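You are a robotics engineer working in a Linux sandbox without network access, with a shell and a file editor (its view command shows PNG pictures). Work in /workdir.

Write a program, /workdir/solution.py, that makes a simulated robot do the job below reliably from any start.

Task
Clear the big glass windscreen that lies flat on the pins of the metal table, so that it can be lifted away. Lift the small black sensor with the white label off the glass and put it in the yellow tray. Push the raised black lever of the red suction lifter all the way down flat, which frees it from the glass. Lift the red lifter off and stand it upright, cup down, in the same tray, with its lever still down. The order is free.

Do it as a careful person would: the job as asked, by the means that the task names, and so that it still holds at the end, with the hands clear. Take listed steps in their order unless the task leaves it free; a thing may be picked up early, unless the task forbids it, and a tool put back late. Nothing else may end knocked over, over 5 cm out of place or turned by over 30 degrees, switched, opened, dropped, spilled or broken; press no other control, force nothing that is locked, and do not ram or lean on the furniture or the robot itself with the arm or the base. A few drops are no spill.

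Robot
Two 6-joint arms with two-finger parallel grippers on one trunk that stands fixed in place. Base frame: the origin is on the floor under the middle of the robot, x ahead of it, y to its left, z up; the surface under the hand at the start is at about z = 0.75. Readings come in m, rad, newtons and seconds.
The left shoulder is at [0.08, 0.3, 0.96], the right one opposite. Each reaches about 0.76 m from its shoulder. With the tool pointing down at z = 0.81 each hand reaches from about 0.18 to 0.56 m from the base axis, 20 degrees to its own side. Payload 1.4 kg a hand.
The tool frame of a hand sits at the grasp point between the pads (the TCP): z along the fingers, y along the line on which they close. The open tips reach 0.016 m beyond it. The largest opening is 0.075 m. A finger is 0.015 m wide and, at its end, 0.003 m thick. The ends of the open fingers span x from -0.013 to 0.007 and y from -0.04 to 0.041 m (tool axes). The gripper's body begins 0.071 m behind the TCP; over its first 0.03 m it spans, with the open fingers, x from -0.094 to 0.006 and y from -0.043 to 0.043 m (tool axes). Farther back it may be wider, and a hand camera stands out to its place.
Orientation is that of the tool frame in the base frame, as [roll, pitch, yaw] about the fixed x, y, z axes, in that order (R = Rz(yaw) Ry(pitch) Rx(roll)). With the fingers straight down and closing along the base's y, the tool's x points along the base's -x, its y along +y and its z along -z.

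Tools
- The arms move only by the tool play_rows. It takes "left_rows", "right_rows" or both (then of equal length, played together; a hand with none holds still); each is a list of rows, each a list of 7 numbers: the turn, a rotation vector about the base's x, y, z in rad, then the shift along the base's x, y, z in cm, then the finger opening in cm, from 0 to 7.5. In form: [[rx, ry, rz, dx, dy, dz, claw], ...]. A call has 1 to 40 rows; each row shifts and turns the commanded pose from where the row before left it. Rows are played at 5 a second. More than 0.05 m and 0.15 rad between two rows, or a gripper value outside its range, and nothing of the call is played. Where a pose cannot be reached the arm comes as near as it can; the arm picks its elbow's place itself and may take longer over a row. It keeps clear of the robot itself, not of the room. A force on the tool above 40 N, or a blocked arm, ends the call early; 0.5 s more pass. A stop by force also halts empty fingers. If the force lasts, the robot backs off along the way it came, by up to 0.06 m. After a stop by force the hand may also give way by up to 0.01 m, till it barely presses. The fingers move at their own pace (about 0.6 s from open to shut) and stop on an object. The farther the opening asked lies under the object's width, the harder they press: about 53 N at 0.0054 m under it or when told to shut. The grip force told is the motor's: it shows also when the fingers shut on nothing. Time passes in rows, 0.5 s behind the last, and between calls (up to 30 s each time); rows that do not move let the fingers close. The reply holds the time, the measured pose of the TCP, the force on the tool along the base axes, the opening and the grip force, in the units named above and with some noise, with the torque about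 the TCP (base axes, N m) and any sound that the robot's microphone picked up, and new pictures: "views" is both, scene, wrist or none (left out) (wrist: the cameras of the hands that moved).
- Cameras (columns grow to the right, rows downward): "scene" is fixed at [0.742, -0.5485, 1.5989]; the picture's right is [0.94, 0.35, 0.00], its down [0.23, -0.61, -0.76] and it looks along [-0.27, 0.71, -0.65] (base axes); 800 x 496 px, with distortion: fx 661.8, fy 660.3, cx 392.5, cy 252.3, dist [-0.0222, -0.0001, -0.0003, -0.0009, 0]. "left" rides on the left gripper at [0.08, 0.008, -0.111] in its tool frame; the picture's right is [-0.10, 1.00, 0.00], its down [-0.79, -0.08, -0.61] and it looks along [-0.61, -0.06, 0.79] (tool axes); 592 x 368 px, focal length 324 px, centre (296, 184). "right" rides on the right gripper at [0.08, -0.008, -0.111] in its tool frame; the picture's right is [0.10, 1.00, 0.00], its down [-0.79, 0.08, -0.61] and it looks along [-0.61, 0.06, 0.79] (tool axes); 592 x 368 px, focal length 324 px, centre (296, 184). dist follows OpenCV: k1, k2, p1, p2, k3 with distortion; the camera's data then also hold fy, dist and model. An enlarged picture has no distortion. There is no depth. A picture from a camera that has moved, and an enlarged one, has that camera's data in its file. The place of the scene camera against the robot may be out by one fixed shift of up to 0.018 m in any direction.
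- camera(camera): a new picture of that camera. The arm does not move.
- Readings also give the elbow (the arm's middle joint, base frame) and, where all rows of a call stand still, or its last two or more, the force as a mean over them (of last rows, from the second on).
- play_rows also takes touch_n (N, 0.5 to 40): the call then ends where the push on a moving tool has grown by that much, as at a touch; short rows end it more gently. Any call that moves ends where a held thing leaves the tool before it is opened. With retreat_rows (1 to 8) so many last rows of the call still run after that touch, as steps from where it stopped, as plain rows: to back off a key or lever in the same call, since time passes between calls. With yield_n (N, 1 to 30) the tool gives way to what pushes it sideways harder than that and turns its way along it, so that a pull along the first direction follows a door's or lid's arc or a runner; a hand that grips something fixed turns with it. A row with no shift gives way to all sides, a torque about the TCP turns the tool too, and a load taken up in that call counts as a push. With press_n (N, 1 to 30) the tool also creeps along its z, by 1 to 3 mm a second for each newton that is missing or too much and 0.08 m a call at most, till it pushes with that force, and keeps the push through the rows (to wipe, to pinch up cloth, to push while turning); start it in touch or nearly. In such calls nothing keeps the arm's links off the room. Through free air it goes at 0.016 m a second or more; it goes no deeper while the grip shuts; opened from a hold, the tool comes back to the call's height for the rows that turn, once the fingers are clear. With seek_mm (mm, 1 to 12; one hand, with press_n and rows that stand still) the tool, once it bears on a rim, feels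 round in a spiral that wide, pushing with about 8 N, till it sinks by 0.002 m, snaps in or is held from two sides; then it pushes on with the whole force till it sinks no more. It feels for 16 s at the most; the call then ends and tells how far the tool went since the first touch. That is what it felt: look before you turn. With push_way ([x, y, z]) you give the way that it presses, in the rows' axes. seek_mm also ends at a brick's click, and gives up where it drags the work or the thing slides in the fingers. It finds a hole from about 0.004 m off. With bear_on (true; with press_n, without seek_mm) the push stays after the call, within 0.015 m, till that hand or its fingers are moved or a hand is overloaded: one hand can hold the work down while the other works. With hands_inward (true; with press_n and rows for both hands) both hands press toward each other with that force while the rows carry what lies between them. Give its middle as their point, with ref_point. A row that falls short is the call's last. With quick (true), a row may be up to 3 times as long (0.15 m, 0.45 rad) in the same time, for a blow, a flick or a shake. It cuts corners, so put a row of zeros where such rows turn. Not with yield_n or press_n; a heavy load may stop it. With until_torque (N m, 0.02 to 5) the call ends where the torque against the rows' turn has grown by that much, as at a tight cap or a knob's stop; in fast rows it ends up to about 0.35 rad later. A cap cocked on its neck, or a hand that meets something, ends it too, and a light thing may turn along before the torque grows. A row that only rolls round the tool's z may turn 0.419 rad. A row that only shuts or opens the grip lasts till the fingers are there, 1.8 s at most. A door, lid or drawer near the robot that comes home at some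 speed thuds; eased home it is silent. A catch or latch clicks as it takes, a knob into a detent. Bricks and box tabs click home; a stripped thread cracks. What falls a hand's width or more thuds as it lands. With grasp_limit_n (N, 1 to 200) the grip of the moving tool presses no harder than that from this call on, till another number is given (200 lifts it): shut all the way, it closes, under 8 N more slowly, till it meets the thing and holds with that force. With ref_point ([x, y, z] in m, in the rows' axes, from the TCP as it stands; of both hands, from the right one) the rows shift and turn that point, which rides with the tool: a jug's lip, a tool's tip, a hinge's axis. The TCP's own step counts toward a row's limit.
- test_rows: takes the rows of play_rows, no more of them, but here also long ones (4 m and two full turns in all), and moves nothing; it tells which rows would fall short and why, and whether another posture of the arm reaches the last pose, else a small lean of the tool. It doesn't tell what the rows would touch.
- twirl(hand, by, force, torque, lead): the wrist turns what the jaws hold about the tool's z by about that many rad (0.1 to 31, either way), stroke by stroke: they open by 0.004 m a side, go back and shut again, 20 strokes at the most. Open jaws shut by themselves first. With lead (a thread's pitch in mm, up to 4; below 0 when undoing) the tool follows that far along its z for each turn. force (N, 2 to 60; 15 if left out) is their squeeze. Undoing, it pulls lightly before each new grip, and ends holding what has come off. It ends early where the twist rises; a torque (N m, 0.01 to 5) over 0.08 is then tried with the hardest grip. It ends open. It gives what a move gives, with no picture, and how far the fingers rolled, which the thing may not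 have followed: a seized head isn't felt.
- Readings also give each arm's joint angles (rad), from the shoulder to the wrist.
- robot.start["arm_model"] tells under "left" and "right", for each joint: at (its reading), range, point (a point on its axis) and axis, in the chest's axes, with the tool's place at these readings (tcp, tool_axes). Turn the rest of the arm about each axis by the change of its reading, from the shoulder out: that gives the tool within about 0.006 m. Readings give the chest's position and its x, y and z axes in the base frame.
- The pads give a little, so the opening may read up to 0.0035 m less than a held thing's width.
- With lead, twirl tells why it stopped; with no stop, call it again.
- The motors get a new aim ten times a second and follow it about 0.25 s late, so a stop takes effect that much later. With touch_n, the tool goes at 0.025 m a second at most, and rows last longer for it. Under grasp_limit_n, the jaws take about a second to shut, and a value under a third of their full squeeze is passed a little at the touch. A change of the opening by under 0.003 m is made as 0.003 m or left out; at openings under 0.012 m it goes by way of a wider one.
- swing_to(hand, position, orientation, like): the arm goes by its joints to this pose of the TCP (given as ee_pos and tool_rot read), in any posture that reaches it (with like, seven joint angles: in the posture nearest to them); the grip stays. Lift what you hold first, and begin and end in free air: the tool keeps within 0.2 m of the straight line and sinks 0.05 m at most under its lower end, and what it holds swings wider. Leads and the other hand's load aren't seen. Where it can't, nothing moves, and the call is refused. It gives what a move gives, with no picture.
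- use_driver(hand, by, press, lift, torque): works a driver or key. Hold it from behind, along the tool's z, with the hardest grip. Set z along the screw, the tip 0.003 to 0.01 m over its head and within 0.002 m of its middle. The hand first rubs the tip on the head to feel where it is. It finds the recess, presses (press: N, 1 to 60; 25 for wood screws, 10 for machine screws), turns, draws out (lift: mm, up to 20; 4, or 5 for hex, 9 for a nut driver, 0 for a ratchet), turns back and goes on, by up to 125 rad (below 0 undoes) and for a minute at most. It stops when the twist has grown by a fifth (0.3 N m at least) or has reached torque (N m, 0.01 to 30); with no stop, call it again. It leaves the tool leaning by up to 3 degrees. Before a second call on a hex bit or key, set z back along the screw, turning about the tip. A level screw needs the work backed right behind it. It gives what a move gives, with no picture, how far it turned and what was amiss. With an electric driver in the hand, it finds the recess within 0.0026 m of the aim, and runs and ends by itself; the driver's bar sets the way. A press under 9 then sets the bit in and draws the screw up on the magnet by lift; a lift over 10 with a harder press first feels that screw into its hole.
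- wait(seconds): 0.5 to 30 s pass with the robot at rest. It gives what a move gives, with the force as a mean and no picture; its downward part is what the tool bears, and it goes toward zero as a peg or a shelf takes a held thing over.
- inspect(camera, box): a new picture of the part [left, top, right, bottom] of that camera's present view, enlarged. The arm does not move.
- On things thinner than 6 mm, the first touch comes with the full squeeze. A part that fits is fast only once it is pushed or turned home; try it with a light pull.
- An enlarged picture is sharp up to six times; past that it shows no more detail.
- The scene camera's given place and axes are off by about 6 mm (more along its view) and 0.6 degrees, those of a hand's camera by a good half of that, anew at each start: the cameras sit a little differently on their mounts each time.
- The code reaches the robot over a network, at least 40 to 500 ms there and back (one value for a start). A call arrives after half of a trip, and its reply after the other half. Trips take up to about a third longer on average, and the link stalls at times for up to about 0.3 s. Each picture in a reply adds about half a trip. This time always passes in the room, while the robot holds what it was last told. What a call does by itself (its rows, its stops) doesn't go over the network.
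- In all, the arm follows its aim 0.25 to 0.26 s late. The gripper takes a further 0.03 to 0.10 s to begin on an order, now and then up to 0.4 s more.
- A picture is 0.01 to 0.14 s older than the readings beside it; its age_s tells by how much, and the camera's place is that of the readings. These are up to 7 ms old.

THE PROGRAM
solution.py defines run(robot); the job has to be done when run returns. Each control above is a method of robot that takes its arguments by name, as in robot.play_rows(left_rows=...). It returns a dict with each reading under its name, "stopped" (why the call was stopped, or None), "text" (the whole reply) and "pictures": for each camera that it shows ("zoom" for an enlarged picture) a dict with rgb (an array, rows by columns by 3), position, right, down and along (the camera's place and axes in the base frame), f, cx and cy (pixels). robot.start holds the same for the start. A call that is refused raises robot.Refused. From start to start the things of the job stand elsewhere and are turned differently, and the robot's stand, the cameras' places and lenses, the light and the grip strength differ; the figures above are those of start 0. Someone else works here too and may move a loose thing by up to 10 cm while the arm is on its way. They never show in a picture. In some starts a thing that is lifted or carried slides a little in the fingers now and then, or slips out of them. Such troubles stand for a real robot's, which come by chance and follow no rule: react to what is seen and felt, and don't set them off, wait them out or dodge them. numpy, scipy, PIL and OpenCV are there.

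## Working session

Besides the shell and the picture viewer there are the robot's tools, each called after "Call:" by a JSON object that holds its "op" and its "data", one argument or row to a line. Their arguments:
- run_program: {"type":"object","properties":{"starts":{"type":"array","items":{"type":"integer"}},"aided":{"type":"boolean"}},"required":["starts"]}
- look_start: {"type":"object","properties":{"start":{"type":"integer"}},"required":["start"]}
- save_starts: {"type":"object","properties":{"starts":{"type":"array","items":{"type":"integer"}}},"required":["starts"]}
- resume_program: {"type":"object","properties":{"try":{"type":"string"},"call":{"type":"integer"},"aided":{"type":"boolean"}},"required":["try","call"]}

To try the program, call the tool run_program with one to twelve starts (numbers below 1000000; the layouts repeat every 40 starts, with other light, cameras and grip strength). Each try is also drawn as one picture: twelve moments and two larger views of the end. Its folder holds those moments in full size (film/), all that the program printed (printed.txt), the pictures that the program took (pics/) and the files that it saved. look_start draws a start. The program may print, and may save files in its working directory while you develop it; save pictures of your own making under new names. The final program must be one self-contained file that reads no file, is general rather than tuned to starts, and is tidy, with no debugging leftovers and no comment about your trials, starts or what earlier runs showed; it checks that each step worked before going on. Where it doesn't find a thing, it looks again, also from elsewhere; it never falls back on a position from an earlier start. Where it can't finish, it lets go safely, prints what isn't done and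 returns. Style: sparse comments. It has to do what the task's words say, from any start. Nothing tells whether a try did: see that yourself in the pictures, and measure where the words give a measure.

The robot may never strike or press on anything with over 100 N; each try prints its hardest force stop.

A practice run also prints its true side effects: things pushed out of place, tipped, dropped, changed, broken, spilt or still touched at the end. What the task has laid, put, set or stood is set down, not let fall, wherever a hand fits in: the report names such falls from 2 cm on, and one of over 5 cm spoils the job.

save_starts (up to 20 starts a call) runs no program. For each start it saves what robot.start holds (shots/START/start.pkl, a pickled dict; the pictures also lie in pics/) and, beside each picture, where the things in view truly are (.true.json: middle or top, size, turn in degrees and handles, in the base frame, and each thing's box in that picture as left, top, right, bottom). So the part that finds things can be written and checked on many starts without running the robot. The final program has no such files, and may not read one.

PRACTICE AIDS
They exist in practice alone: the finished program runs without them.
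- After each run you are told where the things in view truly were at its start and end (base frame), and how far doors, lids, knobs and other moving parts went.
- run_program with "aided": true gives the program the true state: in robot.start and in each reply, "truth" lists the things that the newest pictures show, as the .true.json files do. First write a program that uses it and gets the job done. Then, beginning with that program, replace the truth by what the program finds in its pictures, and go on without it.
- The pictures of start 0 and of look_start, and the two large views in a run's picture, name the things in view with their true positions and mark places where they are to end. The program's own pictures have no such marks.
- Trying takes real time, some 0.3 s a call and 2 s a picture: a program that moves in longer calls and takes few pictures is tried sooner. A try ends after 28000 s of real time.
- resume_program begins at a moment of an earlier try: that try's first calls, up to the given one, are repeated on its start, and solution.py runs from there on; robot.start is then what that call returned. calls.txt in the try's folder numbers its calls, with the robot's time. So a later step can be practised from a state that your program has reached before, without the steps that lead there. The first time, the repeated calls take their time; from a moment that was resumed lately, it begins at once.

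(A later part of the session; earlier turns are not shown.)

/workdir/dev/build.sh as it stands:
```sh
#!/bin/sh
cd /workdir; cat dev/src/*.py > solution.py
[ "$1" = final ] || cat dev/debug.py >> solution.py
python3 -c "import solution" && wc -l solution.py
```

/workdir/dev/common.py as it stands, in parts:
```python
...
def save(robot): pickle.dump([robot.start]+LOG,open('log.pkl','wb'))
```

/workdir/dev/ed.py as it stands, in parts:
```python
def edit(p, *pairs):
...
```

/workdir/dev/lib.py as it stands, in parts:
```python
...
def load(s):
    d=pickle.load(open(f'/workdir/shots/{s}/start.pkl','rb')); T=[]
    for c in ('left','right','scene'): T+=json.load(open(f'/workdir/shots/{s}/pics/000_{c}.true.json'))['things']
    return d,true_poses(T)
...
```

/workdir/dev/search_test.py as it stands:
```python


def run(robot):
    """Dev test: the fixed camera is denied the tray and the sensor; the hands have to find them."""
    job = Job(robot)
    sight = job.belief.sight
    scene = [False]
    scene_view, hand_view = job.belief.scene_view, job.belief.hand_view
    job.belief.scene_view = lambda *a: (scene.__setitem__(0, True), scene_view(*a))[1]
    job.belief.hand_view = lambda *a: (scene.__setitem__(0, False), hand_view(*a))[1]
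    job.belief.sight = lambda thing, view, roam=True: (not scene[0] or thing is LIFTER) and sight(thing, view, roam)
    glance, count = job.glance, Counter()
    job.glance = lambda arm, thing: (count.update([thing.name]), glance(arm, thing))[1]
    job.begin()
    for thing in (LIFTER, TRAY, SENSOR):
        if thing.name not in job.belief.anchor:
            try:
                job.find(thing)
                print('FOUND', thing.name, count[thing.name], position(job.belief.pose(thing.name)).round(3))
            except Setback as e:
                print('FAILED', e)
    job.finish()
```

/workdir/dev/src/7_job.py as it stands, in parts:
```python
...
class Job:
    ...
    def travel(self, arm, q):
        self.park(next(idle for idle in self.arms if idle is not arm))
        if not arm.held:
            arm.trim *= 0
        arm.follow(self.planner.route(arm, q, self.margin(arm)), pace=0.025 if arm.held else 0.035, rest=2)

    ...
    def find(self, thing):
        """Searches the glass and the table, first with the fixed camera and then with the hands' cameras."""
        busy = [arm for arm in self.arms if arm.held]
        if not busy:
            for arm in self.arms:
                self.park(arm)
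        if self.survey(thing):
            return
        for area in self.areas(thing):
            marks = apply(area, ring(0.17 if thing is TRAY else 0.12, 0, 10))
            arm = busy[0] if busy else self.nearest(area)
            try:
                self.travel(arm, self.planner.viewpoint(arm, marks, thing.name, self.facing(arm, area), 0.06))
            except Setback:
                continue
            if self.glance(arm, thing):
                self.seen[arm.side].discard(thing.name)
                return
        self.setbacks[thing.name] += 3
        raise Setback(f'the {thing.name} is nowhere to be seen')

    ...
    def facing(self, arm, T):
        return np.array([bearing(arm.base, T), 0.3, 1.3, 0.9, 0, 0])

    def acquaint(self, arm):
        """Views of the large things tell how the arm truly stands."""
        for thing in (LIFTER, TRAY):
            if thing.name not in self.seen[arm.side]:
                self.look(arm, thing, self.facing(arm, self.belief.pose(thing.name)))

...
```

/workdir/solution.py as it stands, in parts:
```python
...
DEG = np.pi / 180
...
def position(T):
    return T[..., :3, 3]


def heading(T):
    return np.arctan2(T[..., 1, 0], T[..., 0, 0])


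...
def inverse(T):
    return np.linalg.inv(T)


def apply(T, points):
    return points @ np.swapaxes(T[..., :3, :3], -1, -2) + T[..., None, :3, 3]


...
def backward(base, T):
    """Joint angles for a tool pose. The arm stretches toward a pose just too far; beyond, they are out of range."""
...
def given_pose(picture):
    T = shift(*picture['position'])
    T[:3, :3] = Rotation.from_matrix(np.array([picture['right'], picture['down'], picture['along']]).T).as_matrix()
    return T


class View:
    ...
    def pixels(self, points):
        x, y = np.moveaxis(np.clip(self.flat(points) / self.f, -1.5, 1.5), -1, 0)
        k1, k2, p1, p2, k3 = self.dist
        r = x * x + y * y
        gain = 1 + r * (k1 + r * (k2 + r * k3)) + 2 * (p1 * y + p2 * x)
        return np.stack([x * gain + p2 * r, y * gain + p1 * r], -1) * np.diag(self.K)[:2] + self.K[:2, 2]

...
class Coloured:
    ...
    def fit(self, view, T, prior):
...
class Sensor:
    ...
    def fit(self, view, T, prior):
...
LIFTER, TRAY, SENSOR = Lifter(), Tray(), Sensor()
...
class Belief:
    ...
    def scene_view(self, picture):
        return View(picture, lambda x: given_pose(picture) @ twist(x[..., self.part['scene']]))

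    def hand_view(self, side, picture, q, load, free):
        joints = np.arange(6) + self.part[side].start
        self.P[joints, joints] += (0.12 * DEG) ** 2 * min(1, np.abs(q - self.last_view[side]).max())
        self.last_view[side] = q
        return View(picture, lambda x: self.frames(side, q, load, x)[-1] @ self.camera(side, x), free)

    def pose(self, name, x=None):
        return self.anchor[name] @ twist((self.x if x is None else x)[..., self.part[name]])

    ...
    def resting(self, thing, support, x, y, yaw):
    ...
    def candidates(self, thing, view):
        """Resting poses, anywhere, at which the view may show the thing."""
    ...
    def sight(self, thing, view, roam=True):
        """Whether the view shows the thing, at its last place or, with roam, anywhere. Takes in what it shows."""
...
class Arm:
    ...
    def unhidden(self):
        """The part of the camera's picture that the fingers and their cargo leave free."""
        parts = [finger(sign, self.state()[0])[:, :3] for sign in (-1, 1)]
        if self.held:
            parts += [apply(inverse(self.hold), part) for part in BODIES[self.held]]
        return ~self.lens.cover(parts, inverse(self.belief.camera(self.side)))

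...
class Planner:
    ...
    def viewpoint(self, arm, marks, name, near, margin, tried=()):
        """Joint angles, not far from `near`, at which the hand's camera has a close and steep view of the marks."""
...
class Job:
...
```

Call:
{"op": "run_program", "data": {
  "starts": [35,75,3,4,17,24,6,18,38,0,32,21],
  "aided": true
}}

```text
start 35: the program ran to its end; ended at 70 s after 16 calls; force stops 0; side effects: none; picture: runs/042_start35/film.png
truly, at the start (base frame, m): rain sensor middle [0.582, -0.355, 0.985], turned 36.0 degrees; kit tray top [0.532, 0.124, 0.754], turned -117.0 degrees; red lifter lever middle [0.715, -0.14, 1.014], turned to 51.9 degrees (shut 0.0, open 52.0); suction lifter middle [0.725, -0.152, 1.005], turned -135.0 degrees; far stop roller middle [0.165, -0.533, 0.901], turned to 0.0 degrees (shut 0.0, open 360.0); near stop roller middle [0.427, -0.272, 0.901], turned to 0.0 degrees (shut 0.0, open 360.0); kit tray middle [0.532, 0.124, 0.767], turned -117.0 degrees
truly, at the end (base frame, m): rain sensor middle [0.582, -0.355, 0.985], turned 36.0 degrees; kit tray top [0.532, 0.124, 0.754], turned -117.0 degrees; red lifter lever middle [0.715, -0.14, 1.014], turned to 51.9 degrees (shut 0.0, open 52.0); suction lifter middle [0.725, -0.152, 1.005], turned -135.0 degrees; far stop roller middle [0.165, -0.533, 0.901], turned to 0.0 degrees (shut 0.0, open 360.0); near stop roller middle [0.427, -0.272, 0.901], turned to 0.0 degrees (shut 0.0, open 360.0); black-edged windscreen middle [0.695, -0.687, 0.937], turned 135.0 degrees
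truly, parts that move: red lifter lever turns from 0 (shut) to 52 (open) degrees: 51.9 at the start, 51.9 to 51.9 on the way, 51.9 at the end; far stop roller turns from 0 (shut) to 360 (open) degrees: 0 at the start, 0 to 0 on the way, 0 at the end; near stop roller turns from 0 (shut) to 360 (open) degrees: 0 at the start, 0 to 0 on the way, 0 at the end
FOUND tray 1 [0.538 0.124 0.75 ]
FOUND sensor 1 [ 0.588 -0.35   0.974]

start 75: the program ran to its end; ended at 68 s after 16 calls; force stops 0; side effects: none; picture: runs/042_start75/film.png
truly, at the start (base frame, m): rain sensor middle [0.582, -0.355, 0.985], turned 36.0 degrees; kit tray top [0.532, 0.124, 0.754], turned -117.0 degrees; red lifter lever middle [0.715, -0.14, 1.014], turned to 51.9 degrees (shut 0.0, open 52.0); suction lifter middle [0.725, -0.152, 1.005], turned -135.0 degrees; far stop roller middle [0.165, -0.533, 0.901], turned to 0.0 degrees (shut 0.0, open 360.0); near stop roller middle [0.427, -0.272, 0.901], turned to 0.0 degrees (shut 0.0, open 360.0); kit tray middle [0.532, 0.124, 0.767], turned -117.0 degrees
truly, at the end (base frame, m): rain sensor middle [0.582, -0.355, 0.985], turned 36.0 degrees; kit tray top [0.532, 0.124, 0.754], turned -117.0 degrees; red lifter lever middle [0.715, -0.14, 1.014], turned to 51.9 degrees (shut 0.0, open 52.0); suction lifter middle [0.725, -0.152, 1.005], turned -135.0 degrees; far stop roller middle [0.165, -0.533, 0.901], turned to 0.0 degrees (shut 0.0, open 360.0); near stop roller middle [0.427, -0.272, 0.901], turned to 0.0 degrees (shut 0.0, open 360.0); black-edged windscreen middle [0.695, -0.687, 0.937], turned 135.0 degrees
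truly, parts that move: red lifter lever turns from 0 (shut) to 52 (open) degrees: 51.9 at the start, 51.9 to 51.9 on the way, 51.9 at the end; far stop roller turns from 0 (shut) to 360 (open) degrees: 0 at the start, 0 to 0 on the way, 0 at the end; near stop roller turns from 0 (shut) to 360 (open) degrees: 0 at the start, 0 to 0 on the way, 0 at the end
FOUND tray 1 [0.54  0.126 0.75 ]
FOUND sensor 1 [ 0.583 -0.356  0.973]

start 3: the program ran to its end; ended at 64 s after 16 calls; force stops 0; side effects: none; picture: runs/042_start3/film.png
truly, at the start (base frame, m): rain sensor middle [0.498, -0.595, 0.984], turned 113.0 degrees; kit tray top [0.338, -0.165, 0.754], turned 37.0 degrees; red lifter lever middle [0.573, -0.352, 1.014], turned to 51.9 degrees (shut 0.0, open 52.0); suction lifter middle [0.584, -0.364, 1.005], turned -135.0 degrees; near stop roller middle [0.286, -0.484, 0.901], turned to 0.0 degrees (shut 0.0, open 360.0); far stop roller middle [0.024, -0.745, 0.901], turned to 0.0 degrees (shut 0.0, open 360.0)
truly, at the end (base frame, m): rain sensor middle [0.498, -0.595, 0.984], turned 113.0 degrees; kit tray top [0.338, -0.165, 0.754], turned 37.0 degrees; red lifter lever middle [0.573, -0.352, 1.014], turned to 51.9 degrees (shut 0.0, open 52.0); suction lifter middle [0.584, -0.364, 1.005], turned -135.0 degrees; near stop roller middle [0.286, -0.484, 0.901], turned to 0.0 degrees (shut 0.0, open 360.0); far stop roller middle [0.024, -0.745, 0.901], turned to 0.0 degrees (shut 0.0, open 360.0); black-edged windscreen middle [0.554, -0.899, 0.937], turned 135.0 degrees
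truly, parts that move: red lifter lever turns from 0 (shut) to 52 (open) degrees: 51.9 at the start, 51.9 to 51.9 on the way, 51.9 at the end; near stop roller turns from 0 (shut) to 360 (open) degrees: 0 at the start, 0 to 0 on the way, 0 at the end; far stop roller turns from 0 (shut) to 360 (open) degrees: 0 at the start, 0 to 0 on the way, 0 at the end
FOUND tray 1 [ 0.343 -0.15   0.75 ]
FOUND sensor 1 [ 0.508 -0.591  0.971]

start 4: the program ran to its end; ended at 85 s after 19 calls; force stops 0; side effects: none; picture: runs/042_start4/film.png
truly, at the start (base frame, m): rain sensor middle [0.413, -0.598, 0.984], turned -34.0 degrees; kit tray top [0.395, -0.04, 0.754], turned -51.0 degrees; red lifter lever middle [0.503, -0.352, 1.014], turned to 51.9 degrees (shut 0.0, open 52.0); suction lifter middle [0.513, -0.364, 1.005], turned -135.0 degrees; kit tray middle [0.395, -0.04, 0.767], turned -51.0 degrees
truly, at the end (base frame, m): rain sensor middle [0.413, -0.598, 0.984], turned -34.0 degrees; kit tray top [0.395, -0.04, 0.754], turned -51.0 degrees; red lifter lever middle [0.503, -0.352, 1.014], turned to 51.9 degrees (shut 0.0, open 52.0); suction lifter middle [0.513, -0.364, 1.005], turned -135.0 degrees; near stop roller middle [0.215, -0.484, 0.901], turned to 0.0 degrees (shut 0.0, open 360.0); black-edged windscreen middle [0.483, -0.899, 0.937], turned 135.0 degrees; far stop roller middle [-0.047, -0.745, 0.901], turned to 0.0 degrees (shut 0.0, open 360.0)
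truly, parts that move: red lifter lever turns from 0 (shut) to 52 (open) degrees: 51.9 at the start, 51.9 to 51.9 on the way, 51.9 at the end; far stop roller turns from 0 (shut) to 360 (open) degrees: 0 at the start, 0 to 0 on the way, 0 at the end; near stop roller turns from 0 (shut) to 360 (open) degrees: 0 at the start, 0 to 0 on the way, 0 at the end
FOUND tray 1 [ 0.399 -0.027  0.75 ]
FOUND sensor 3 [ 0.412 -0.608  0.973]

start 17: the program ran to its end; ended at 64 s after 14 calls; force stops 0; side effects: none; picture: runs/042_start17/film.png
truly, at the start (base frame, m): rain sensor middle [0.461, -0.607, 0.983], turned 92.0 degrees; kit tray top [0.217, -0.251, 0.754], turned 152.0 degrees; red lifter lever middle [0.538, -0.388, 1.014], turned to 51.9 degrees (shut 0.0, open 52.0); suction lifter middle [0.548, -0.399, 1.005], turned -135.0 degrees; near stop roller middle [0.25, -0.519, 0.901], turned to 0.0 degrees (shut 0.0, open 360.0); far stop roller middle [-0.011, -0.781, 0.901], turned to 0.0 degrees (shut 0.0, open 360.0); kit tray middle [0.217, -0.251, 0.767], turned 152.0 degrees
truly, at the end (base frame, m): rain sensor middle [0.461, -0.607, 0.983], turned 92.0 degrees; kit tray top [0.217, -0.251, 0.754], turned 152.0 degrees; red lifter lever middle [0.538, -0.388, 1.014], turned to 51.9 degrees (shut 0.0, open 52.0); suction lifter middle [0.548, -0.399, 1.005], turned -135.0 degrees; near stop roller middle [0.25, -0.519, 0.901], turned to 0.0 degrees (shut 0.0, open 360.0); far stop roller middle [-0.011, -0.781, 0.901], turned to 0.0 degrees (shut 0.0, open 360.0); black-edged windscreen middle [0.519, -0.934, 0.937], turned 135.0 degrees
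truly, parts that move: red lifter lever turns from 0 (shut) to 52 (open) degrees: 51.9 at the start, 51.9 to 51.9 on the way, 51.9 at the end; near stop roller turns from 0 (shut) to 360 (open) degrees: 0 at the start, 0 to 0 on the way, 0 at the end; far stop roller turns from 0 (shut) to 360 (open) degrees: 0 at the start, 0 to 0 on the way, 0 at the end
FOUND tray 1 [ 0.213 -0.252  0.75 ]
FOUND sensor 1 [ 0.467 -0.606  0.971]

start 24: the program ran to its end; ended at 62 s after 15 calls; force stops 0; side effects: none; picture: runs/042_start24/film.png
truly, at the start (base frame, m): rain sensor middle [0.471, -0.527, 0.979], turned 112.0 degrees; kit tray top [0.267, -0.19, 0.754], turned -145.0 degrees; red lifter lever middle [0.538, -0.388, 1.014], turned to 51.9 degrees (shut 0.0, open 52.0); suction lifter middle [0.548, -0.399, 1.005], turned -135.0 degrees; near stop roller middle [0.25, -0.519, 0.901], turned to 0.0 degrees (shut 0.0, open 360.0); far stop roller middle [-0.011, -0.781, 0.901], turned to 0.0 degrees (shut 0.0, open 360.0); kit tray middle [0.267, -0.19, 0.767], turned -145.0 degrees
truly, at the end (base frame, m): rain sensor middle [0.471, -0.527, 0.979], turned 112.0 degrees; kit tray top [0.267, -0.19, 0.754], turned -145.0 degrees; red lifter lever middle [0.538, -0.388, 1.014], turned to 51.9 degrees (shut 0.0, open 52.0); suction lifter middle [0.548, -0.399, 1.005], turned -135.0 degrees; near stop roller middle [0.25, -0.519, 0.901], turned to 0.0 degrees (shut 0.0, open 360.0); far stop roller middle [-0.011, -0.781, 0.901], turned to 0.0 degrees (shut 0.0, open 360.0); black-edged windscreen middle [0.519, -0.934, 0.937], turned 135.0 degrees
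truly, parts that move: red lifter lever turns from 0 (shut) to 52 (open) degrees: 51.9 at the start, 51.9 to 51.9 on the way, 51.9 at the end; near stop roller turns from 0 (shut) to 360 (open) degrees: 0 at the start, 0 to 0 on the way, 0 at the end; far stop roller turns from 0 (shut) to 360 (open) degrees: 0 at the start, 0 to 0 on the way, 0 at the end
FOUND tray 1 [ 0.279 -0.182  0.75 ]
FOUND sensor 1 [ 0.49  -0.516  0.966]

start 6: the program ran to its end; ended at 62 s after 14 calls; force stops 0; side effects: none; picture: runs/042_start6/film.png
truly, at the start (base frame, m): rain sensor middle [0.711, -0.119, 0.984], turned 31.0 degrees; kit tray top [0.296, 0.306, 0.754], turned 21.0 degrees; red lifter lever middle [0.604, 0.106, 1.014], turned to 51.9 degrees (shut 0.0, open 52.0); suction lifter middle [0.62, 0.106, 1.005], turned -90.0 degrees; kit tray middle [0.296, 0.306, 0.767], turned 21.0 degrees; near stop roller middle [0.494, -0.19, 0.901], turned to 0.0 degrees (shut 0.0, open 360.0)
truly, at the end (base frame, m): rain sensor middle [0.711, -0.119, 0.984], turned 31.0 degrees; kit tray top [0.296, 0.306, 0.754], turned 21.0 degrees; red lifter lever middle [0.604, 0.106, 1.014], turned to 51.9 degrees (shut 0.0, open 52.0); suction lifter middle [0.62, 0.106, 1.005], turned -90.0 degrees
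truly, parts that move: red lifter lever turns from 0 (shut) to 52 (open) degrees: 51.9 at the start, 51.9 to 51.9 on the way, 51.9 at the end; near stop roller turns from 0 (shut) to 360 (open) degrees: 0 at the start, 0 to 0 on the way, 0 at the end
FOUND tray 1 [0.305 0.305 0.75 ]
FOUND sensor 1 [ 0.715 -0.105  0.972]

start 18: the program ran to its end; ended at 75 s after 18 calls; force stops 0; side effects: none; picture: runs/042_start18/film.png
truly, at the start (base frame, m): rain sensor middle [0.665, -0.066, 0.984], turned -28.0 degrees; kit tray top [0.364, -0.087, 0.754], turned -93.0 degrees; red lifter lever middle [0.654, 0.156, 1.014], turned to 51.9 degrees (shut 0.0, open 52.0); suction lifter middle [0.67, 0.156, 1.005], turned -90.0 degrees; near stop roller middle [0.544, -0.14, 0.901], turned to 0.0 degrees (shut 0.0, open 360.0); kit tray middle [0.364, -0.087, 0.767], turned -93.0 degrees; far stop roller middle [0.544, -0.51, 0.901], turned to 0.0 degrees (shut 0.0, open 360.0)
truly, at the end (base frame, m): rain sensor middle [0.665, -0.066, 0.984], turned -28.0 degrees; red lifter lever middle [0.654, 0.156, 1.014], turned to 51.9 degrees (shut 0.0, open 52.0); suction lifter middle [0.67, 0.156, 1.005], turned -90.0 degrees; far stop roller middle [0.544, -0.51, 0.901], turned to 0.0 degrees (shut 0.0, open 360.0)
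truly, parts that move: red lifter lever turns from 0 (shut) to 52 (open) degrees: 51.9 at the start, 51.9 to 51.9 on the way, 51.9 at the end; near stop roller turns from 0 (shut) to 360 (open) degrees: 0 at the start, 0 to 0 on the way, 0 at the end; far stop roller turns from 0 (shut) to 360 (open) degrees: 0 at the start, 0 to 0 on the way, 0 at the end
FOUND tray 2 [ 0.367 -0.081  0.75 ]
FOUND sensor 1 [ 0.674 -0.06   0.972]

start 38: the program ran to its end; ended at 57 s after 14 calls; force stops 0; side effects: none; picture: runs/042_start38/film.png
truly, at the start (base frame, m): rain sensor middle [0.708, -0.107, 0.983], turned -104.0 degrees; kit tray top [0.305, -0.118, 0.754], turned -5.0 degrees; red lifter lever middle [0.604, 0.106, 1.014], turned to 51.9 degrees (shut 0.0, open 52.0); suction lifter middle [0.62, 0.106, 1.005], turned -90.0 degrees; near stop roller middle [0.494, -0.19, 0.901], turned to 0.0 degrees (shut 0.0, open 360.0); kit tray middle [0.305, -0.118, 0.767], turned -5.0 degrees; far stop roller middle [0.494, -0.56, 0.901], turned to 0.0 degrees (shut 0.0, open 360.0)
truly, at the end (base frame, m): rain sensor middle [0.708, -0.107, 0.983], turned -104.0 degrees; kit tray top [0.305, -0.118, 0.754], turned -5.0 degrees; red lifter lever middle [0.604, 0.106, 1.014], turned to 51.9 degrees (shut 0.0, open 52.0); suction lifter middle [0.62, 0.106, 1.005], turned -90.0 degrees; far stop roller middle [0.494, -0.56, 0.901], turned to 0.0 degrees (shut 0.0, open 360.0)
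truly, parts that move: red lifter lever turns from 0 (shut) to 52 (open) degrees: 51.9 at the start, 51.9 to 51.9 on the way, 51.9 at the end; near stop roller turns from 0 (shut) to 360 (open) degrees: 0 at the start, 0 to 0 on the way, 0 at the end; far stop roller turns from 0 (shut) to 360 (open) degrees: 0 at the start, 0 to 0 on the way, 0 at the end
FOUND tray 1 [ 0.295 -0.135  0.75 ]
FOUND sensor 1 [ 0.705 -0.087  0.97 ]

start 0: the program ran to its end; ended at 124 s after 29 calls; force stops 0; side effects: none; picture: runs/042_start0/film.png
truly, at the start (base frame, m): rain sensor middle [0.784, -0.043, 0.98], turned 12.0 degrees; kit tray top [0.369, 0.077, 0.754], turned -63.0 degrees; red lifter lever middle [0.704, 0.106, 1.014], turned to 51.9 degrees (shut 0.0, open 52.0); suction lifter middle [0.72, 0.106, 1.005], turned -90.0 degrees; near stop roller middle [0.594, -0.19, 0.901], turned to 0.0 degrees (shut 0.0, open 360.0); kit tray middle [0.369, 0.077, 0.767], turned -63.0 degrees; far stop roller middle [0.594, -0.56, 0.901], turned to 0.0 degrees (shut 0.0, open 360.0)
truly, at the end (base frame, m): rain sensor middle [0.784, -0.043, 0.98], turned 12.0 degrees; kit tray top [0.369, 0.077, 0.754], turned -63.0 degrees; red lifter lever middle [0.704, 0.106, 1.014], turned to 51.9 degrees (shut 0.0, open 52.0); suction lifter middle [0.72, 0.106, 1.005], turned -90.0 degrees
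truly, parts that move: red lifter lever turns from 0 (shut) to 52 (open) degrees: 51.9 at the start, 51.9 to 51.9 on the way, 51.9 at the end; near stop roller turns from 0 (shut) to 360 (open) degrees: 0 at the start, 0 to 0 on the way, 0 at the end; far stop roller turns from 0 (shut) to 360 (open) degrees: 0 at the start, 0 to 0 on the way, 0 at the end; glass feeler slides from 0 (shut) to 25 (open) mm: 10.8 at the start, 10.8 to 10.8 on the way, 10.8 at the end
FOUND tray 1 [0.368 0.068 0.75 ]
FAILED the sensor is nowhere to be seen

start 32: the program ran to its end; ended at 58 s after 14 calls; force stops 0; side effects: none; picture: runs/042_start32/film.png
truly, at the start (base frame, m): rain sensor middle [0.606, -0.171, 0.984], turned 57.0 degrees; kit tray top [0.44, 0.043, 0.754], turned -98.0 degrees; red lifter lever middle [0.604, 0.056, 1.014], turned to 51.9 degrees (shut 0.0, open 52.0); suction lifter middle [0.62, 0.056, 1.005], turned -90.0 degrees; near stop roller middle [0.494, -0.24, 0.901], turned to 0.0 degrees (shut 0.0, open 360.0); kit tray middle [0.44, 0.043, 0.767], turned -98.0 degrees; glass feeler middle [0.74, 0.37, 0.88], slid to 0.0108 (shut 0.0, open 0.025)
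truly, at the end (base frame, m): rain sensor middle [0.606, -0.171, 0.984], turned 57.0 degrees; kit tray top [0.44, 0.043, 0.754], turned -98.0 degrees; red lifter lever middle [0.604, 0.056, 1.014], turned to 51.9 degrees (shut 0.0, open 52.0); suction lifter middle [0.62, 0.056, 1.005], turned -90.0 degrees
truly, parts that move: red lifter lever turns from 0 (shut) to 52 (open) degrees: 51.9 at the start, 51.9 to 51.9 on the way, 51.9 at the end; near stop roller turns from 0 (shut) to 360 (open) degrees: 0 at the start, 0 to 0 on the way, 0 at the end; glass feeler slides from 0 (shut) to 25 (open) mm: 10.8 at the start, 10.8 to 10.8 on the way, 10.8 at the end
FOUND tray 1 [0.447 0.037 0.75 ]
FOUND sensor 1 [ 0.606 -0.165  0.973]

start 21: the program ran to its end; ended at 75 s after 19 calls; force stops 0; side effects: none; picture: runs/042_start21/film.png
truly, at the start (base frame, m): rain sensor middle [0.665, -0.111, 0.983], turned -140.0 degrees; kit tray top [0.391, -0.076, 0.754], turned 140.0 degrees; red lifter lever middle [0.704, 0.106, 1.014], turned to 51.9 degrees (shut 0.0, open 52.0); suction lifter middle [0.72, 0.106, 1.005], turned -90.0 degrees; near stop roller middle [0.594, -0.19, 0.901], turned to 0.0 degrees (shut 0.0, open 360.0); kit tray middle [0.391, -0.076, 0.767], turned 140.0 degrees; far stop roller middle [0.594, -0.56, 0.901], turned to 0.0 degrees (shut 0.0, open 360.0)
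truly, at the end (base frame, m): rain sensor middle [0.665, -0.111, 0.983], turned -140.0 degrees; kit tray top [0.391, -0.076, 0.754], turned 140.0 degrees; red lifter lever middle [0.704, 0.106, 1.014], turned to 51.9 degrees (shut 0.0, open 52.0); suction lifter middle [0.72, 0.106, 1.005], turned -90.0 degrees; far stop roller middle [0.594, -0.56, 0.901], turned to 0.0 degrees (shut 0.0, open 360.0)
truly, parts that move: red lifter lever turns from 0 (shut) to 52 (open) degrees: 51.9 at the start, 51.9 to 51.9 on the way, 51.9 at the end; near stop roller turns from 0 (shut) to 360 (open) degrees: 0 at the start, 0 to 0 on the way, 0 at the end; far stop roller turns from 0 (shut) to 360 (open) degrees: 0 at the start, 0 to 0 on the way, 0 at the end
FOUND tray 2 [ 0.393 -0.073  0.75 ]
FOUND sensor 1 [ 0.665 -0.108  0.972]
```

```bash
cd /workdir && dev/build.sh final && python3 - <<'E'
from PIL import Image,ImageDraw
import glob
fs=[f for f in sorted(glob.glob('runs/042_start0/pics/*.png')) if 'scene' not in f][3:7]+[f for f in sorted(glob.glob('runs/042_start4/pics/*.png')) if 'scene' not in f][3:5]
M=Image.new('RGB',(592*2,368*3))
for i,f in enumerate(fs):
    a=Image.open(f).convert('RGB'); ImageDraw.Draw(a).text((5,5),f.split('/')[1]+f.split('/')[-1],fill=(0,255,0),font_size=18); M.paste(a,(592*(i%2),368*(i//2)))
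M.save('/tmp/p.png')
E
```

```text
1725 solution.py
```

View /tmp/p.png

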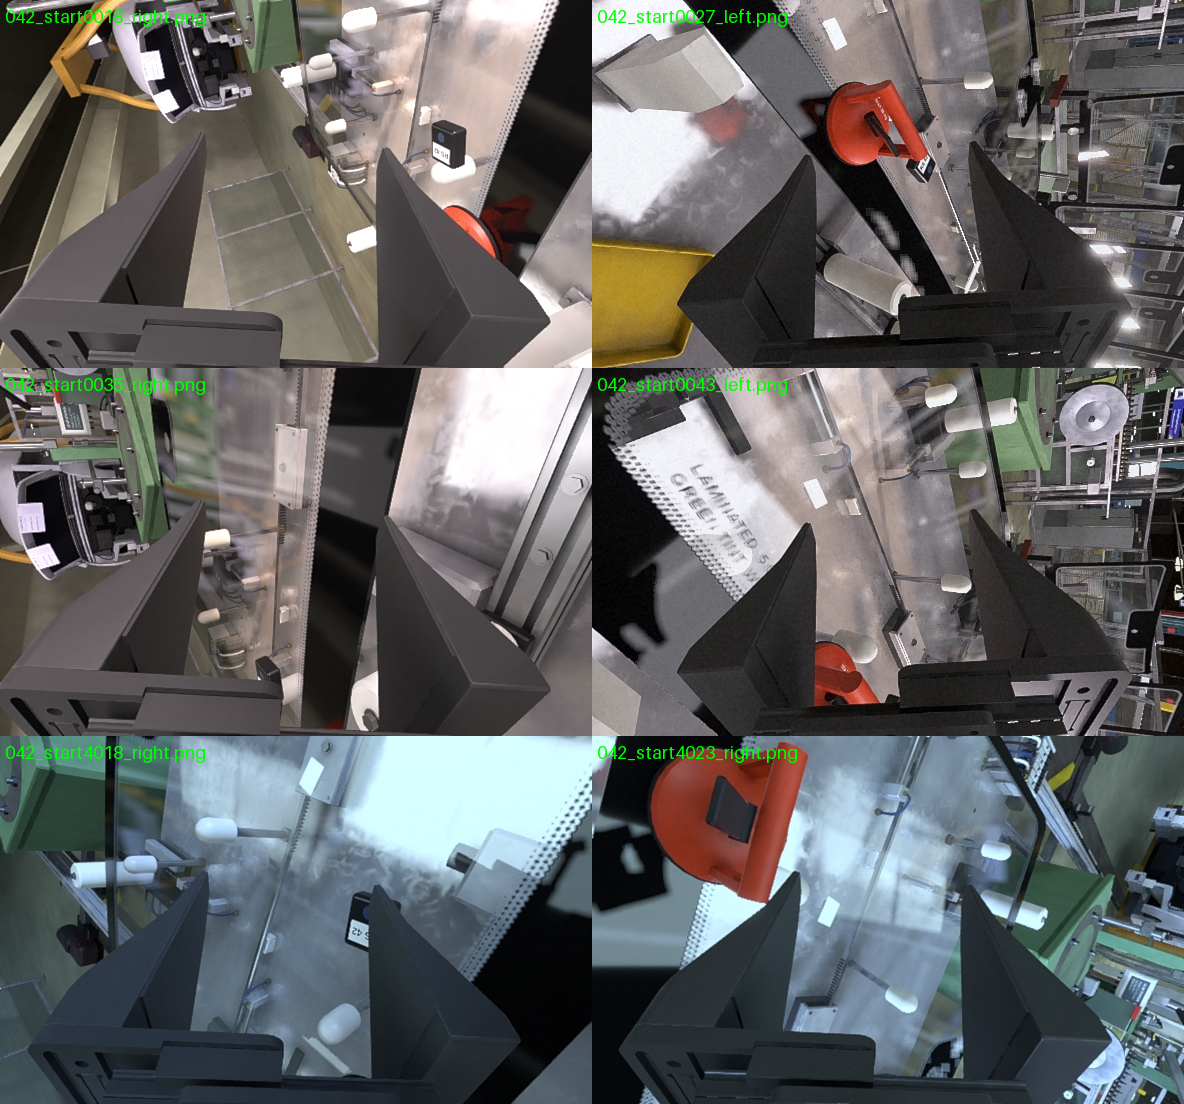

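```bash
cd /workdir && cat > /tmp/t.py <<'E'
import pickle,json,numpy as np,sys
sys.path.insert(0,'/workdir')
from solution import *
from PIL import Image
st=pickle.load(open('shots/0/start.pkl','rb'))
class R: start=st; Refused=RuntimeError
job=Job(R); b=job.belief
v=b.scene_view(st['pictures']['scene']); print(b.sight(LIFTER,v), b.sight(TRAY,v))
j=json.load(open('runs/042_start0/pics/018_right.json')); 
p=dict(j); p['rgb']=np.array(Image.open('runs/042_start0/pics/018_right.png').convert('RGB'))
arm=job.arms[1]
q=backward(arm.base,given_pose(p)@inverse(b.mount['right']))
view=b.hand_view('right',p,q,0,arm.unhidden())
true=b.resting(SENSOR,'glass',0.784,-0.043,12*DEG)
print('true px',view.pixels(apply(inverse(view.pose(b.x))@true,np.array([[0,0,0.022]]))), position(inverse(view.pose(b.x))@true))
for T in b.candidates(SENSOR,view):
    f=b.fit(SENSOR,view,T); print(position(T).round(3),round(heading(T)/DEG),view.pixels(apply(inverse(view.pose(b.x))@T,np.array([[0,0,0.022]]))).round(),round(f.quality,2),f.extent)
E
OMP_NUM_THREADS=1 python3 /tmp/t.py
```

```text
True True
true px [[411.33862302 154.90319514]] [ 0.17656276 -0.04652034  0.44279328]
[0.984 0.002 0.966] 36 [[339. 120.]] -0.05 1
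[0.972 0.019 0.965] -144 [[343. 130.]] -0.19 1
[ 0.898 -0.182  0.975] -168 [[368.  25.]] -0.01 1
[ 0.902 -0.203  0.975] 12 [[367.   8.]] 0.08 0.8126255380200861
[0.97  0.018 0.965] -144 [[343. 130.]] -0.14 1
[0.982 0.001 0.966] 36 [[340. 120.]] -0.04 1
```

```bash
cd /workdir && python3 - <<'E'
exec(open('dev/ed.py').read())
edit('7_job.py',
("""            try:
                self.travel(arm, self.planner.viewpoint(arm, marks, thing.name, self.facing(arm, area), 0.06))
""",
"""            try:
                if thing is SENSOR and not busy:
                    self.acquaint(arm)
                self.travel(arm, self.planner.viewpoint(arm, marks, thing.name, self.facing(arm, area), 0.06))
"""))
E
dev/build.sh final; cat dev/search_test.py >> solution.py; python3 -c "import solution"
```

```text
1727 solution.py
```

Call:
{"op": "run_program", "data": {
  "starts": [0,40,80,4,10,34,27],
  "aided": true
}}

```text
start 0: the program ran to its end; ended at 76 s after 19 calls; force stops 0; side effects: none; picture: runs/043_start0/film.png
truly, at the start (base frame, m): rain sensor middle [0.784, -0.043, 0.98], turned 12.0 degrees; kit tray top [0.369, 0.077, 0.754], turned -63.0 degrees; red lifter lever middle [0.704, 0.106, 1.014], turned to 51.9 degrees (shut 0.0, open 52.0); suction lifter middle [0.72, 0.106, 1.005], turned -90.0 degrees; near stop roller middle [0.594, -0.19, 0.901], turned to 0.0 degrees (shut 0.0, open 360.0); kit tray middle [0.369, 0.077, 0.767], turned -63.0 degrees; far stop roller middle [0.594, -0.56, 0.901], turned to 0.0 degrees (shut 0.0, open 360.0)
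truly, at the end (base frame, m): rain sensor middle [0.784, -0.043, 0.98], turned 12.0 degrees; kit tray top [0.369, 0.077, 0.754], turned -63.0 degrees; red lifter lever middle [0.704, 0.106, 1.014], turned to 51.9 degrees (shut 0.0, open 52.0); suction lifter middle [0.72, 0.106, 1.005], turned -90.0 degrees
truly, parts that move: red lifter lever turns from 0 (shut) to 52 (open) degrees: 51.9 at the start, 51.9 to 51.9 on the way, 51.9 at the end; near stop roller turns from 0 (shut) to 360 (open) degrees: 0 at the start, 0 to 0 on the way, 0 at the end; far stop roller turns from 0 (shut) to 360 (open) degrees: 0 at the start, 0 to 0 on the way, 0 at the end
FOUND tray 1 [0.367 0.069 0.75 ]
FOUND sensor 1 [ 0.781 -0.049  0.969]

start 40: the program ran to its end; ended at 74 s after 18 calls; force stops 0; side effects: none; picture: runs/043_start40/film.png
truly, at the start (base frame, m): rain sensor middle [0.784, -0.043, 0.98], turned 12.0 degrees; kit tray top [0.369, 0.077, 0.754], turned -63.0 degrees; red lifter lever middle [0.704, 0.106, 1.014], turned to 51.9 degrees (shut 0.0, open 52.0); suction lifter middle [0.72, 0.106, 1.005], turned -90.0 degrees; near stop roller middle [0.594, -0.19, 0.901], turned to 0.0 degrees (shut 0.0, open 360.0); kit tray middle [0.369, 0.077, 0.767], turned -63.0 degrees; far stop roller middle [0.594, -0.56, 0.901], turned to 0.0 degrees (shut 0.0, open 360.0)
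truly, at the end (base frame, m): rain sensor middle [0.784, -0.043, 0.98], turned 12.0 degrees; kit tray top [0.369, 0.077, 0.754], turned -63.0 degrees; red lifter lever middle [0.704, 0.106, 1.014], turned to 51.9 degrees (shut 0.0, open 52.0); suction lifter middle [0.72, 0.106, 1.005], turned -90.0 degrees
truly, parts that move: red lifter lever turns from 0 (shut) to 52 (open) degrees: 51.9 at the start, 51.9 to 51.9 on the way, 51.9 at the end; near stop roller turns from 0 (shut) to 360 (open) degrees: 0 at the start, 0 to 0 on the way, 0 at the end; far stop roller turns from 0 (shut) to 360 (open) degrees: 0 at the start, 0 to 0 on the way, 0 at the end
FOUND tray 1 [0.367 0.071 0.75 ]
FOUND sensor 1 [ 0.784 -0.052  0.969]

start 80: the program ran to its end; ended at 81 s after 18 calls; force stops 0; side effects: none; picture: runs/043_start80/film.png
truly, at the start (base frame, m): rain sensor middle [0.784, -0.043, 0.98], turned 12.0 degrees; kit tray top [0.369, 0.077, 0.754], turned -63.0 degrees; red lifter lever middle [0.704, 0.106, 1.014], turned to 51.9 degrees (shut 0.0, open 52.0); suction lifter middle [0.72, 0.106, 1.005], turned -90.0 degrees; near stop roller middle [0.594, -0.19, 0.901], turned to 0.0 degrees (shut 0.0, open 360.0); kit tray middle [0.369, 0.077, 0.767], turned -63.0 degrees; far stop roller middle [0.594, -0.56, 0.901], turned to 0.0 degrees (shut 0.0, open 360.0)
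truly, at the end (base frame, m): rain sensor middle [0.784, -0.043, 0.98], turned 12.0 degrees; kit tray top [0.369, 0.077, 0.754], turned -63.0 degrees; red lifter lever middle [0.704, 0.106, 1.014], turned to 51.9 degrees (shut 0.0, open 52.0); suction lifter middle [0.72, 0.106, 1.005], turned -90.0 degrees
truly, parts that move: red lifter lever turns from 0 (shut) to 52 (open) degrees: 51.9 at the start, 51.9 to 51.9 on the way, 51.9 at the end; near stop roller turns from 0 (shut) to 360 (open) degrees: 0 at the start, 0 to 0 on the way, 0 at the end; far stop roller turns from 0 (shut) to 360 (open) degrees: 0 at the start, 0 to 0 on the way, 0 at the end
FOUND tray 1 [0.366 0.069 0.75 ]
FOUND sensor 1 [ 0.779 -0.05   0.969]

start 4: the program ran to its end; ended at 72 s after 17 calls; force stops 0; side effects: none; picture: runs/043_start4/film.png
truly, at the start (base frame, m): rain sensor middle [0.413, -0.598, 0.984], turned -34.0 degrees; kit tray top [0.395, -0.04, 0.754], turned -51.0 degrees; red lifter lever middle [0.503, -0.352, 1.014], turned to 51.9 degrees (shut 0.0, open 52.0); suction lifter middle [0.513, -0.364, 1.005], turned -135.0 degrees; kit tray middle [0.395, -0.04, 0.767], turned -51.0 degrees
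truly, at the end (base frame, m): rain sensor middle [0.413, -0.598, 0.984], turned -34.0 degrees; kit tray top [0.395, -0.04, 0.754], turned -51.0 degrees; red lifter lever middle [0.503, -0.352, 1.014], turned to 51.9 degrees (shut 0.0, open 52.0); suction lifter middle [0.513, -0.364, 1.005], turned -135.0 degrees; near stop roller middle [0.215, -0.484, 0.901], turned to 0.0 degrees (shut 0.0, open 360.0); black-edged windscreen middle [0.483, -0.899, 0.937], turned 135.0 degrees; far stop roller middle [-0.047, -0.745, 0.901], turned to 0.0 degrees (shut 0.0, open 360.0)
truly, parts that move: red lifter lever turns from 0 (shut) to 52 (open) degrees: 51.9 at the start, 51.9 to 51.9 on the way, 51.9 at the end; far stop roller turns from 0 (shut) to 360 (open) degrees: 0 at the start, 0 to 0 on the way, 0 at the end; near stop roller turns from 0 (shut) to 360 (open) degrees: 0 at the start, 0 to 0 on the way, 0 at the end
FOUND tray 1 [ 0.399 -0.026  0.75 ]
FOUND sensor 1 [ 0.406 -0.606  0.973]

start 10: the program ran to its end; ended at 115 s after 28 calls; force stops 0; side effects: none; picture: runs/043_start10/film.png
truly, at the start (base frame, m): rain sensor middle [0.775, -0.146, 0.983], turned 123.0 degrees; kit tray top [0.349, -0.053, 0.754], turned -87.0 degrees; red lifter lever middle [0.654, 0.056, 1.014], turned to 51.9 degrees (shut 0.0, open 52.0); suction lifter middle [0.67, 0.056, 1.005], turned -90.0 degrees; near stop roller middle [0.544, -0.24, 0.901], turned to 0.0 degrees (shut 0.0, open 360.0); kit tray middle [0.349, -0.053, 0.767], turned -87.0 degrees; far stop roller middle [0.544, -0.61, 0.901], turned to 0.0 degrees (shut 0.0, open 360.0)
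truly, at the end (base frame, m): rain sensor middle [0.775, -0.146, 0.983], turned 123.0 degrees; kit tray top [0.349, -0.053, 0.754], turned -87.0 degrees; red lifter lever middle [0.654, 0.056, 1.014], turned to 51.9 degrees (shut 0.0, open 52.0); suction lifter middle [0.67, 0.056, 1.005], turned -90.0 degrees; far stop roller middle [0.544, -0.61, 0.901], turned to 0.0 degrees (shut 0.0, open 360.0)
truly, parts that move: red lifter lever turns from 0 (shut) to 52 (open) degrees: 51.9 at the start, 51.9 to 51.9 on the way, 51.9 at the end; near stop roller turns from 0 (shut) to 360 (open) degrees: 0 at the start, 0 to 0 on the way, 0 at the end; far stop roller turns from 0 (shut) to 360 (open) degrees: 0 at the start, 0 to 0 on the way, 0 at the end
FOUND tray 1 [ 0.343 -0.064  0.75 ]
FOUND sensor 2 [ 0.783 -0.148  0.972]

start 34: the program ran to its end; ended at 76 s after 18 calls; force stops 0; side effects: none; picture: runs/043_start34/film.png
truly, at the start (base frame, m): rain sensor middle [0.774, 0.028, 0.978], turned 74.0 degrees; kit tray top [0.366, 0.103, 0.754], turned -9.0 degrees; red lifter lever middle [0.654, 0.156, 1.014], turned to 51.9 degrees (shut 0.0, open 52.0); suction lifter middle [0.67, 0.156, 1.005], turned -90.0 degrees; near stop roller middle [0.544, -0.14, 0.901], turned to 0.0 degrees (shut 0.0, open 360.0); kit tray middle [0.366, 0.103, 0.767], turned -9.0 degrees; far stop roller middle [0.544, -0.51, 0.901], turned to 0.0 degrees (shut 0.0, open 360.0); glass feeler middle [0.79, 0.47, 0.88], slid to 0.0108 (shut 0.0, open 0.025)
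truly, at the end (base frame, m): rain sensor middle [0.774, 0.028, 0.978], turned 74.0 degrees; kit tray top [0.366, 0.103, 0.754], turned -9.0 degrees; red lifter lever middle [0.654, 0.156, 1.014], turned to 51.9 degrees (shut 0.0, open 52.0); suction lifter middle [0.67, 0.156, 1.005], turned -90.0 degrees
truly, parts that move: red lifter lever turns from 0 (shut) to 52 (open) degrees: 51.9 at the start, 51.9 to 51.9 on the way, 51.9 at the end; near stop roller turns from 0 (shut) to 360 (open) degrees: 0 at the start, 0 to 0 on the way, 0 at the end; far stop roller turns from 0 (shut) to 360 (open) degrees: 0 at the start, 0 to 0 on the way, 0 at the end; glass feeler slides from 0 (shut) to 25 (open) mm: 10.8 at the start, 10.8 to 10.8 on the way, 10.8 at the end
FOUND tray 1 [0.368 0.093 0.75 ]
FOUND sensor 1 [0.792 0.019 0.967]

start 27: the program ran to its end; ended at 72 s after 18 calls; force stops 0; side effects: none; picture: runs/043_start27/film.png
truly, at the start (base frame, m): rain sensor middle [0.767, 0.001, 0.98], turned -5.0 degrees; kit tray top [0.355, 0.179, 0.754], turned -115.0 degrees; red lifter lever middle [0.654, 0.156, 1.014], turned to 51.9 degrees (shut 0.0, open 52.0); suction lifter middle [0.67, 0.156, 1.005], turned -90.0 degrees; kit tray middle [0.355, 0.179, 0.767], turned -115.0 degrees; near stop roller middle [0.544, -0.14, 0.901], turned to 0.0 degrees (shut 0.0, open 360.0); far stop roller middle [0.544, -0.51, 0.901], turned to 0.0 degrees (shut 0.0, open 360.0); glass feeler middle [0.79, 0.47, 0.88], slid to 0.0108 (shut 0.0, open 0.025)
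truly, at the end (base frame, m): rain sensor middle [0.767, 0.001, 0.98], turned -5.0 degrees; kit tray top [0.355, 0.179, 0.754], turned -115.0 degrees; red lifter lever middle [0.654, 0.156, 1.014], turned to 51.9 degrees (shut 0.0, open 52.0); suction lifter middle [0.67, 0.156, 1.005], turned -90.0 degrees; far stop roller middle [0.544, -0.51, 0.901], turned to 0.0 degrees (shut 0.0, open 360.0)
truly, parts that move: red lifter lever turns from 0 (shut) to 52 (open) degrees: 51.9 at the start, 51.9 to 51.9 on the way, 51.9 at the end; near stop roller turns from 0 (shut) to 360 (open) degrees: 0 at the start, 0 to 0 on the way, 0 at the end; far stop roller turns from 0 (shut) to 360 (open) degrees: 0 at the start, 0 to 0 on the way, 0 at the end; glass feeler slides from 0 (shut) to 25 (open) mm: 10.8 at the start, 10.8 to 10.8 on the way, 10.8 at the end
FOUND tray 1 [0.359 0.167 0.75 ]
FOUND sensor 1 [ 0.77  -0.009  0.969]
```

```bash
cd /workdir && dev/build.sh final; tail -5 solution.py
```

```text
1727 solution.py
        print('Not done: ' + '; '.join(self.undone().values()) + '.' if self.undone() else 'Done.')


def run(robot):
    Job(robot).run()
```

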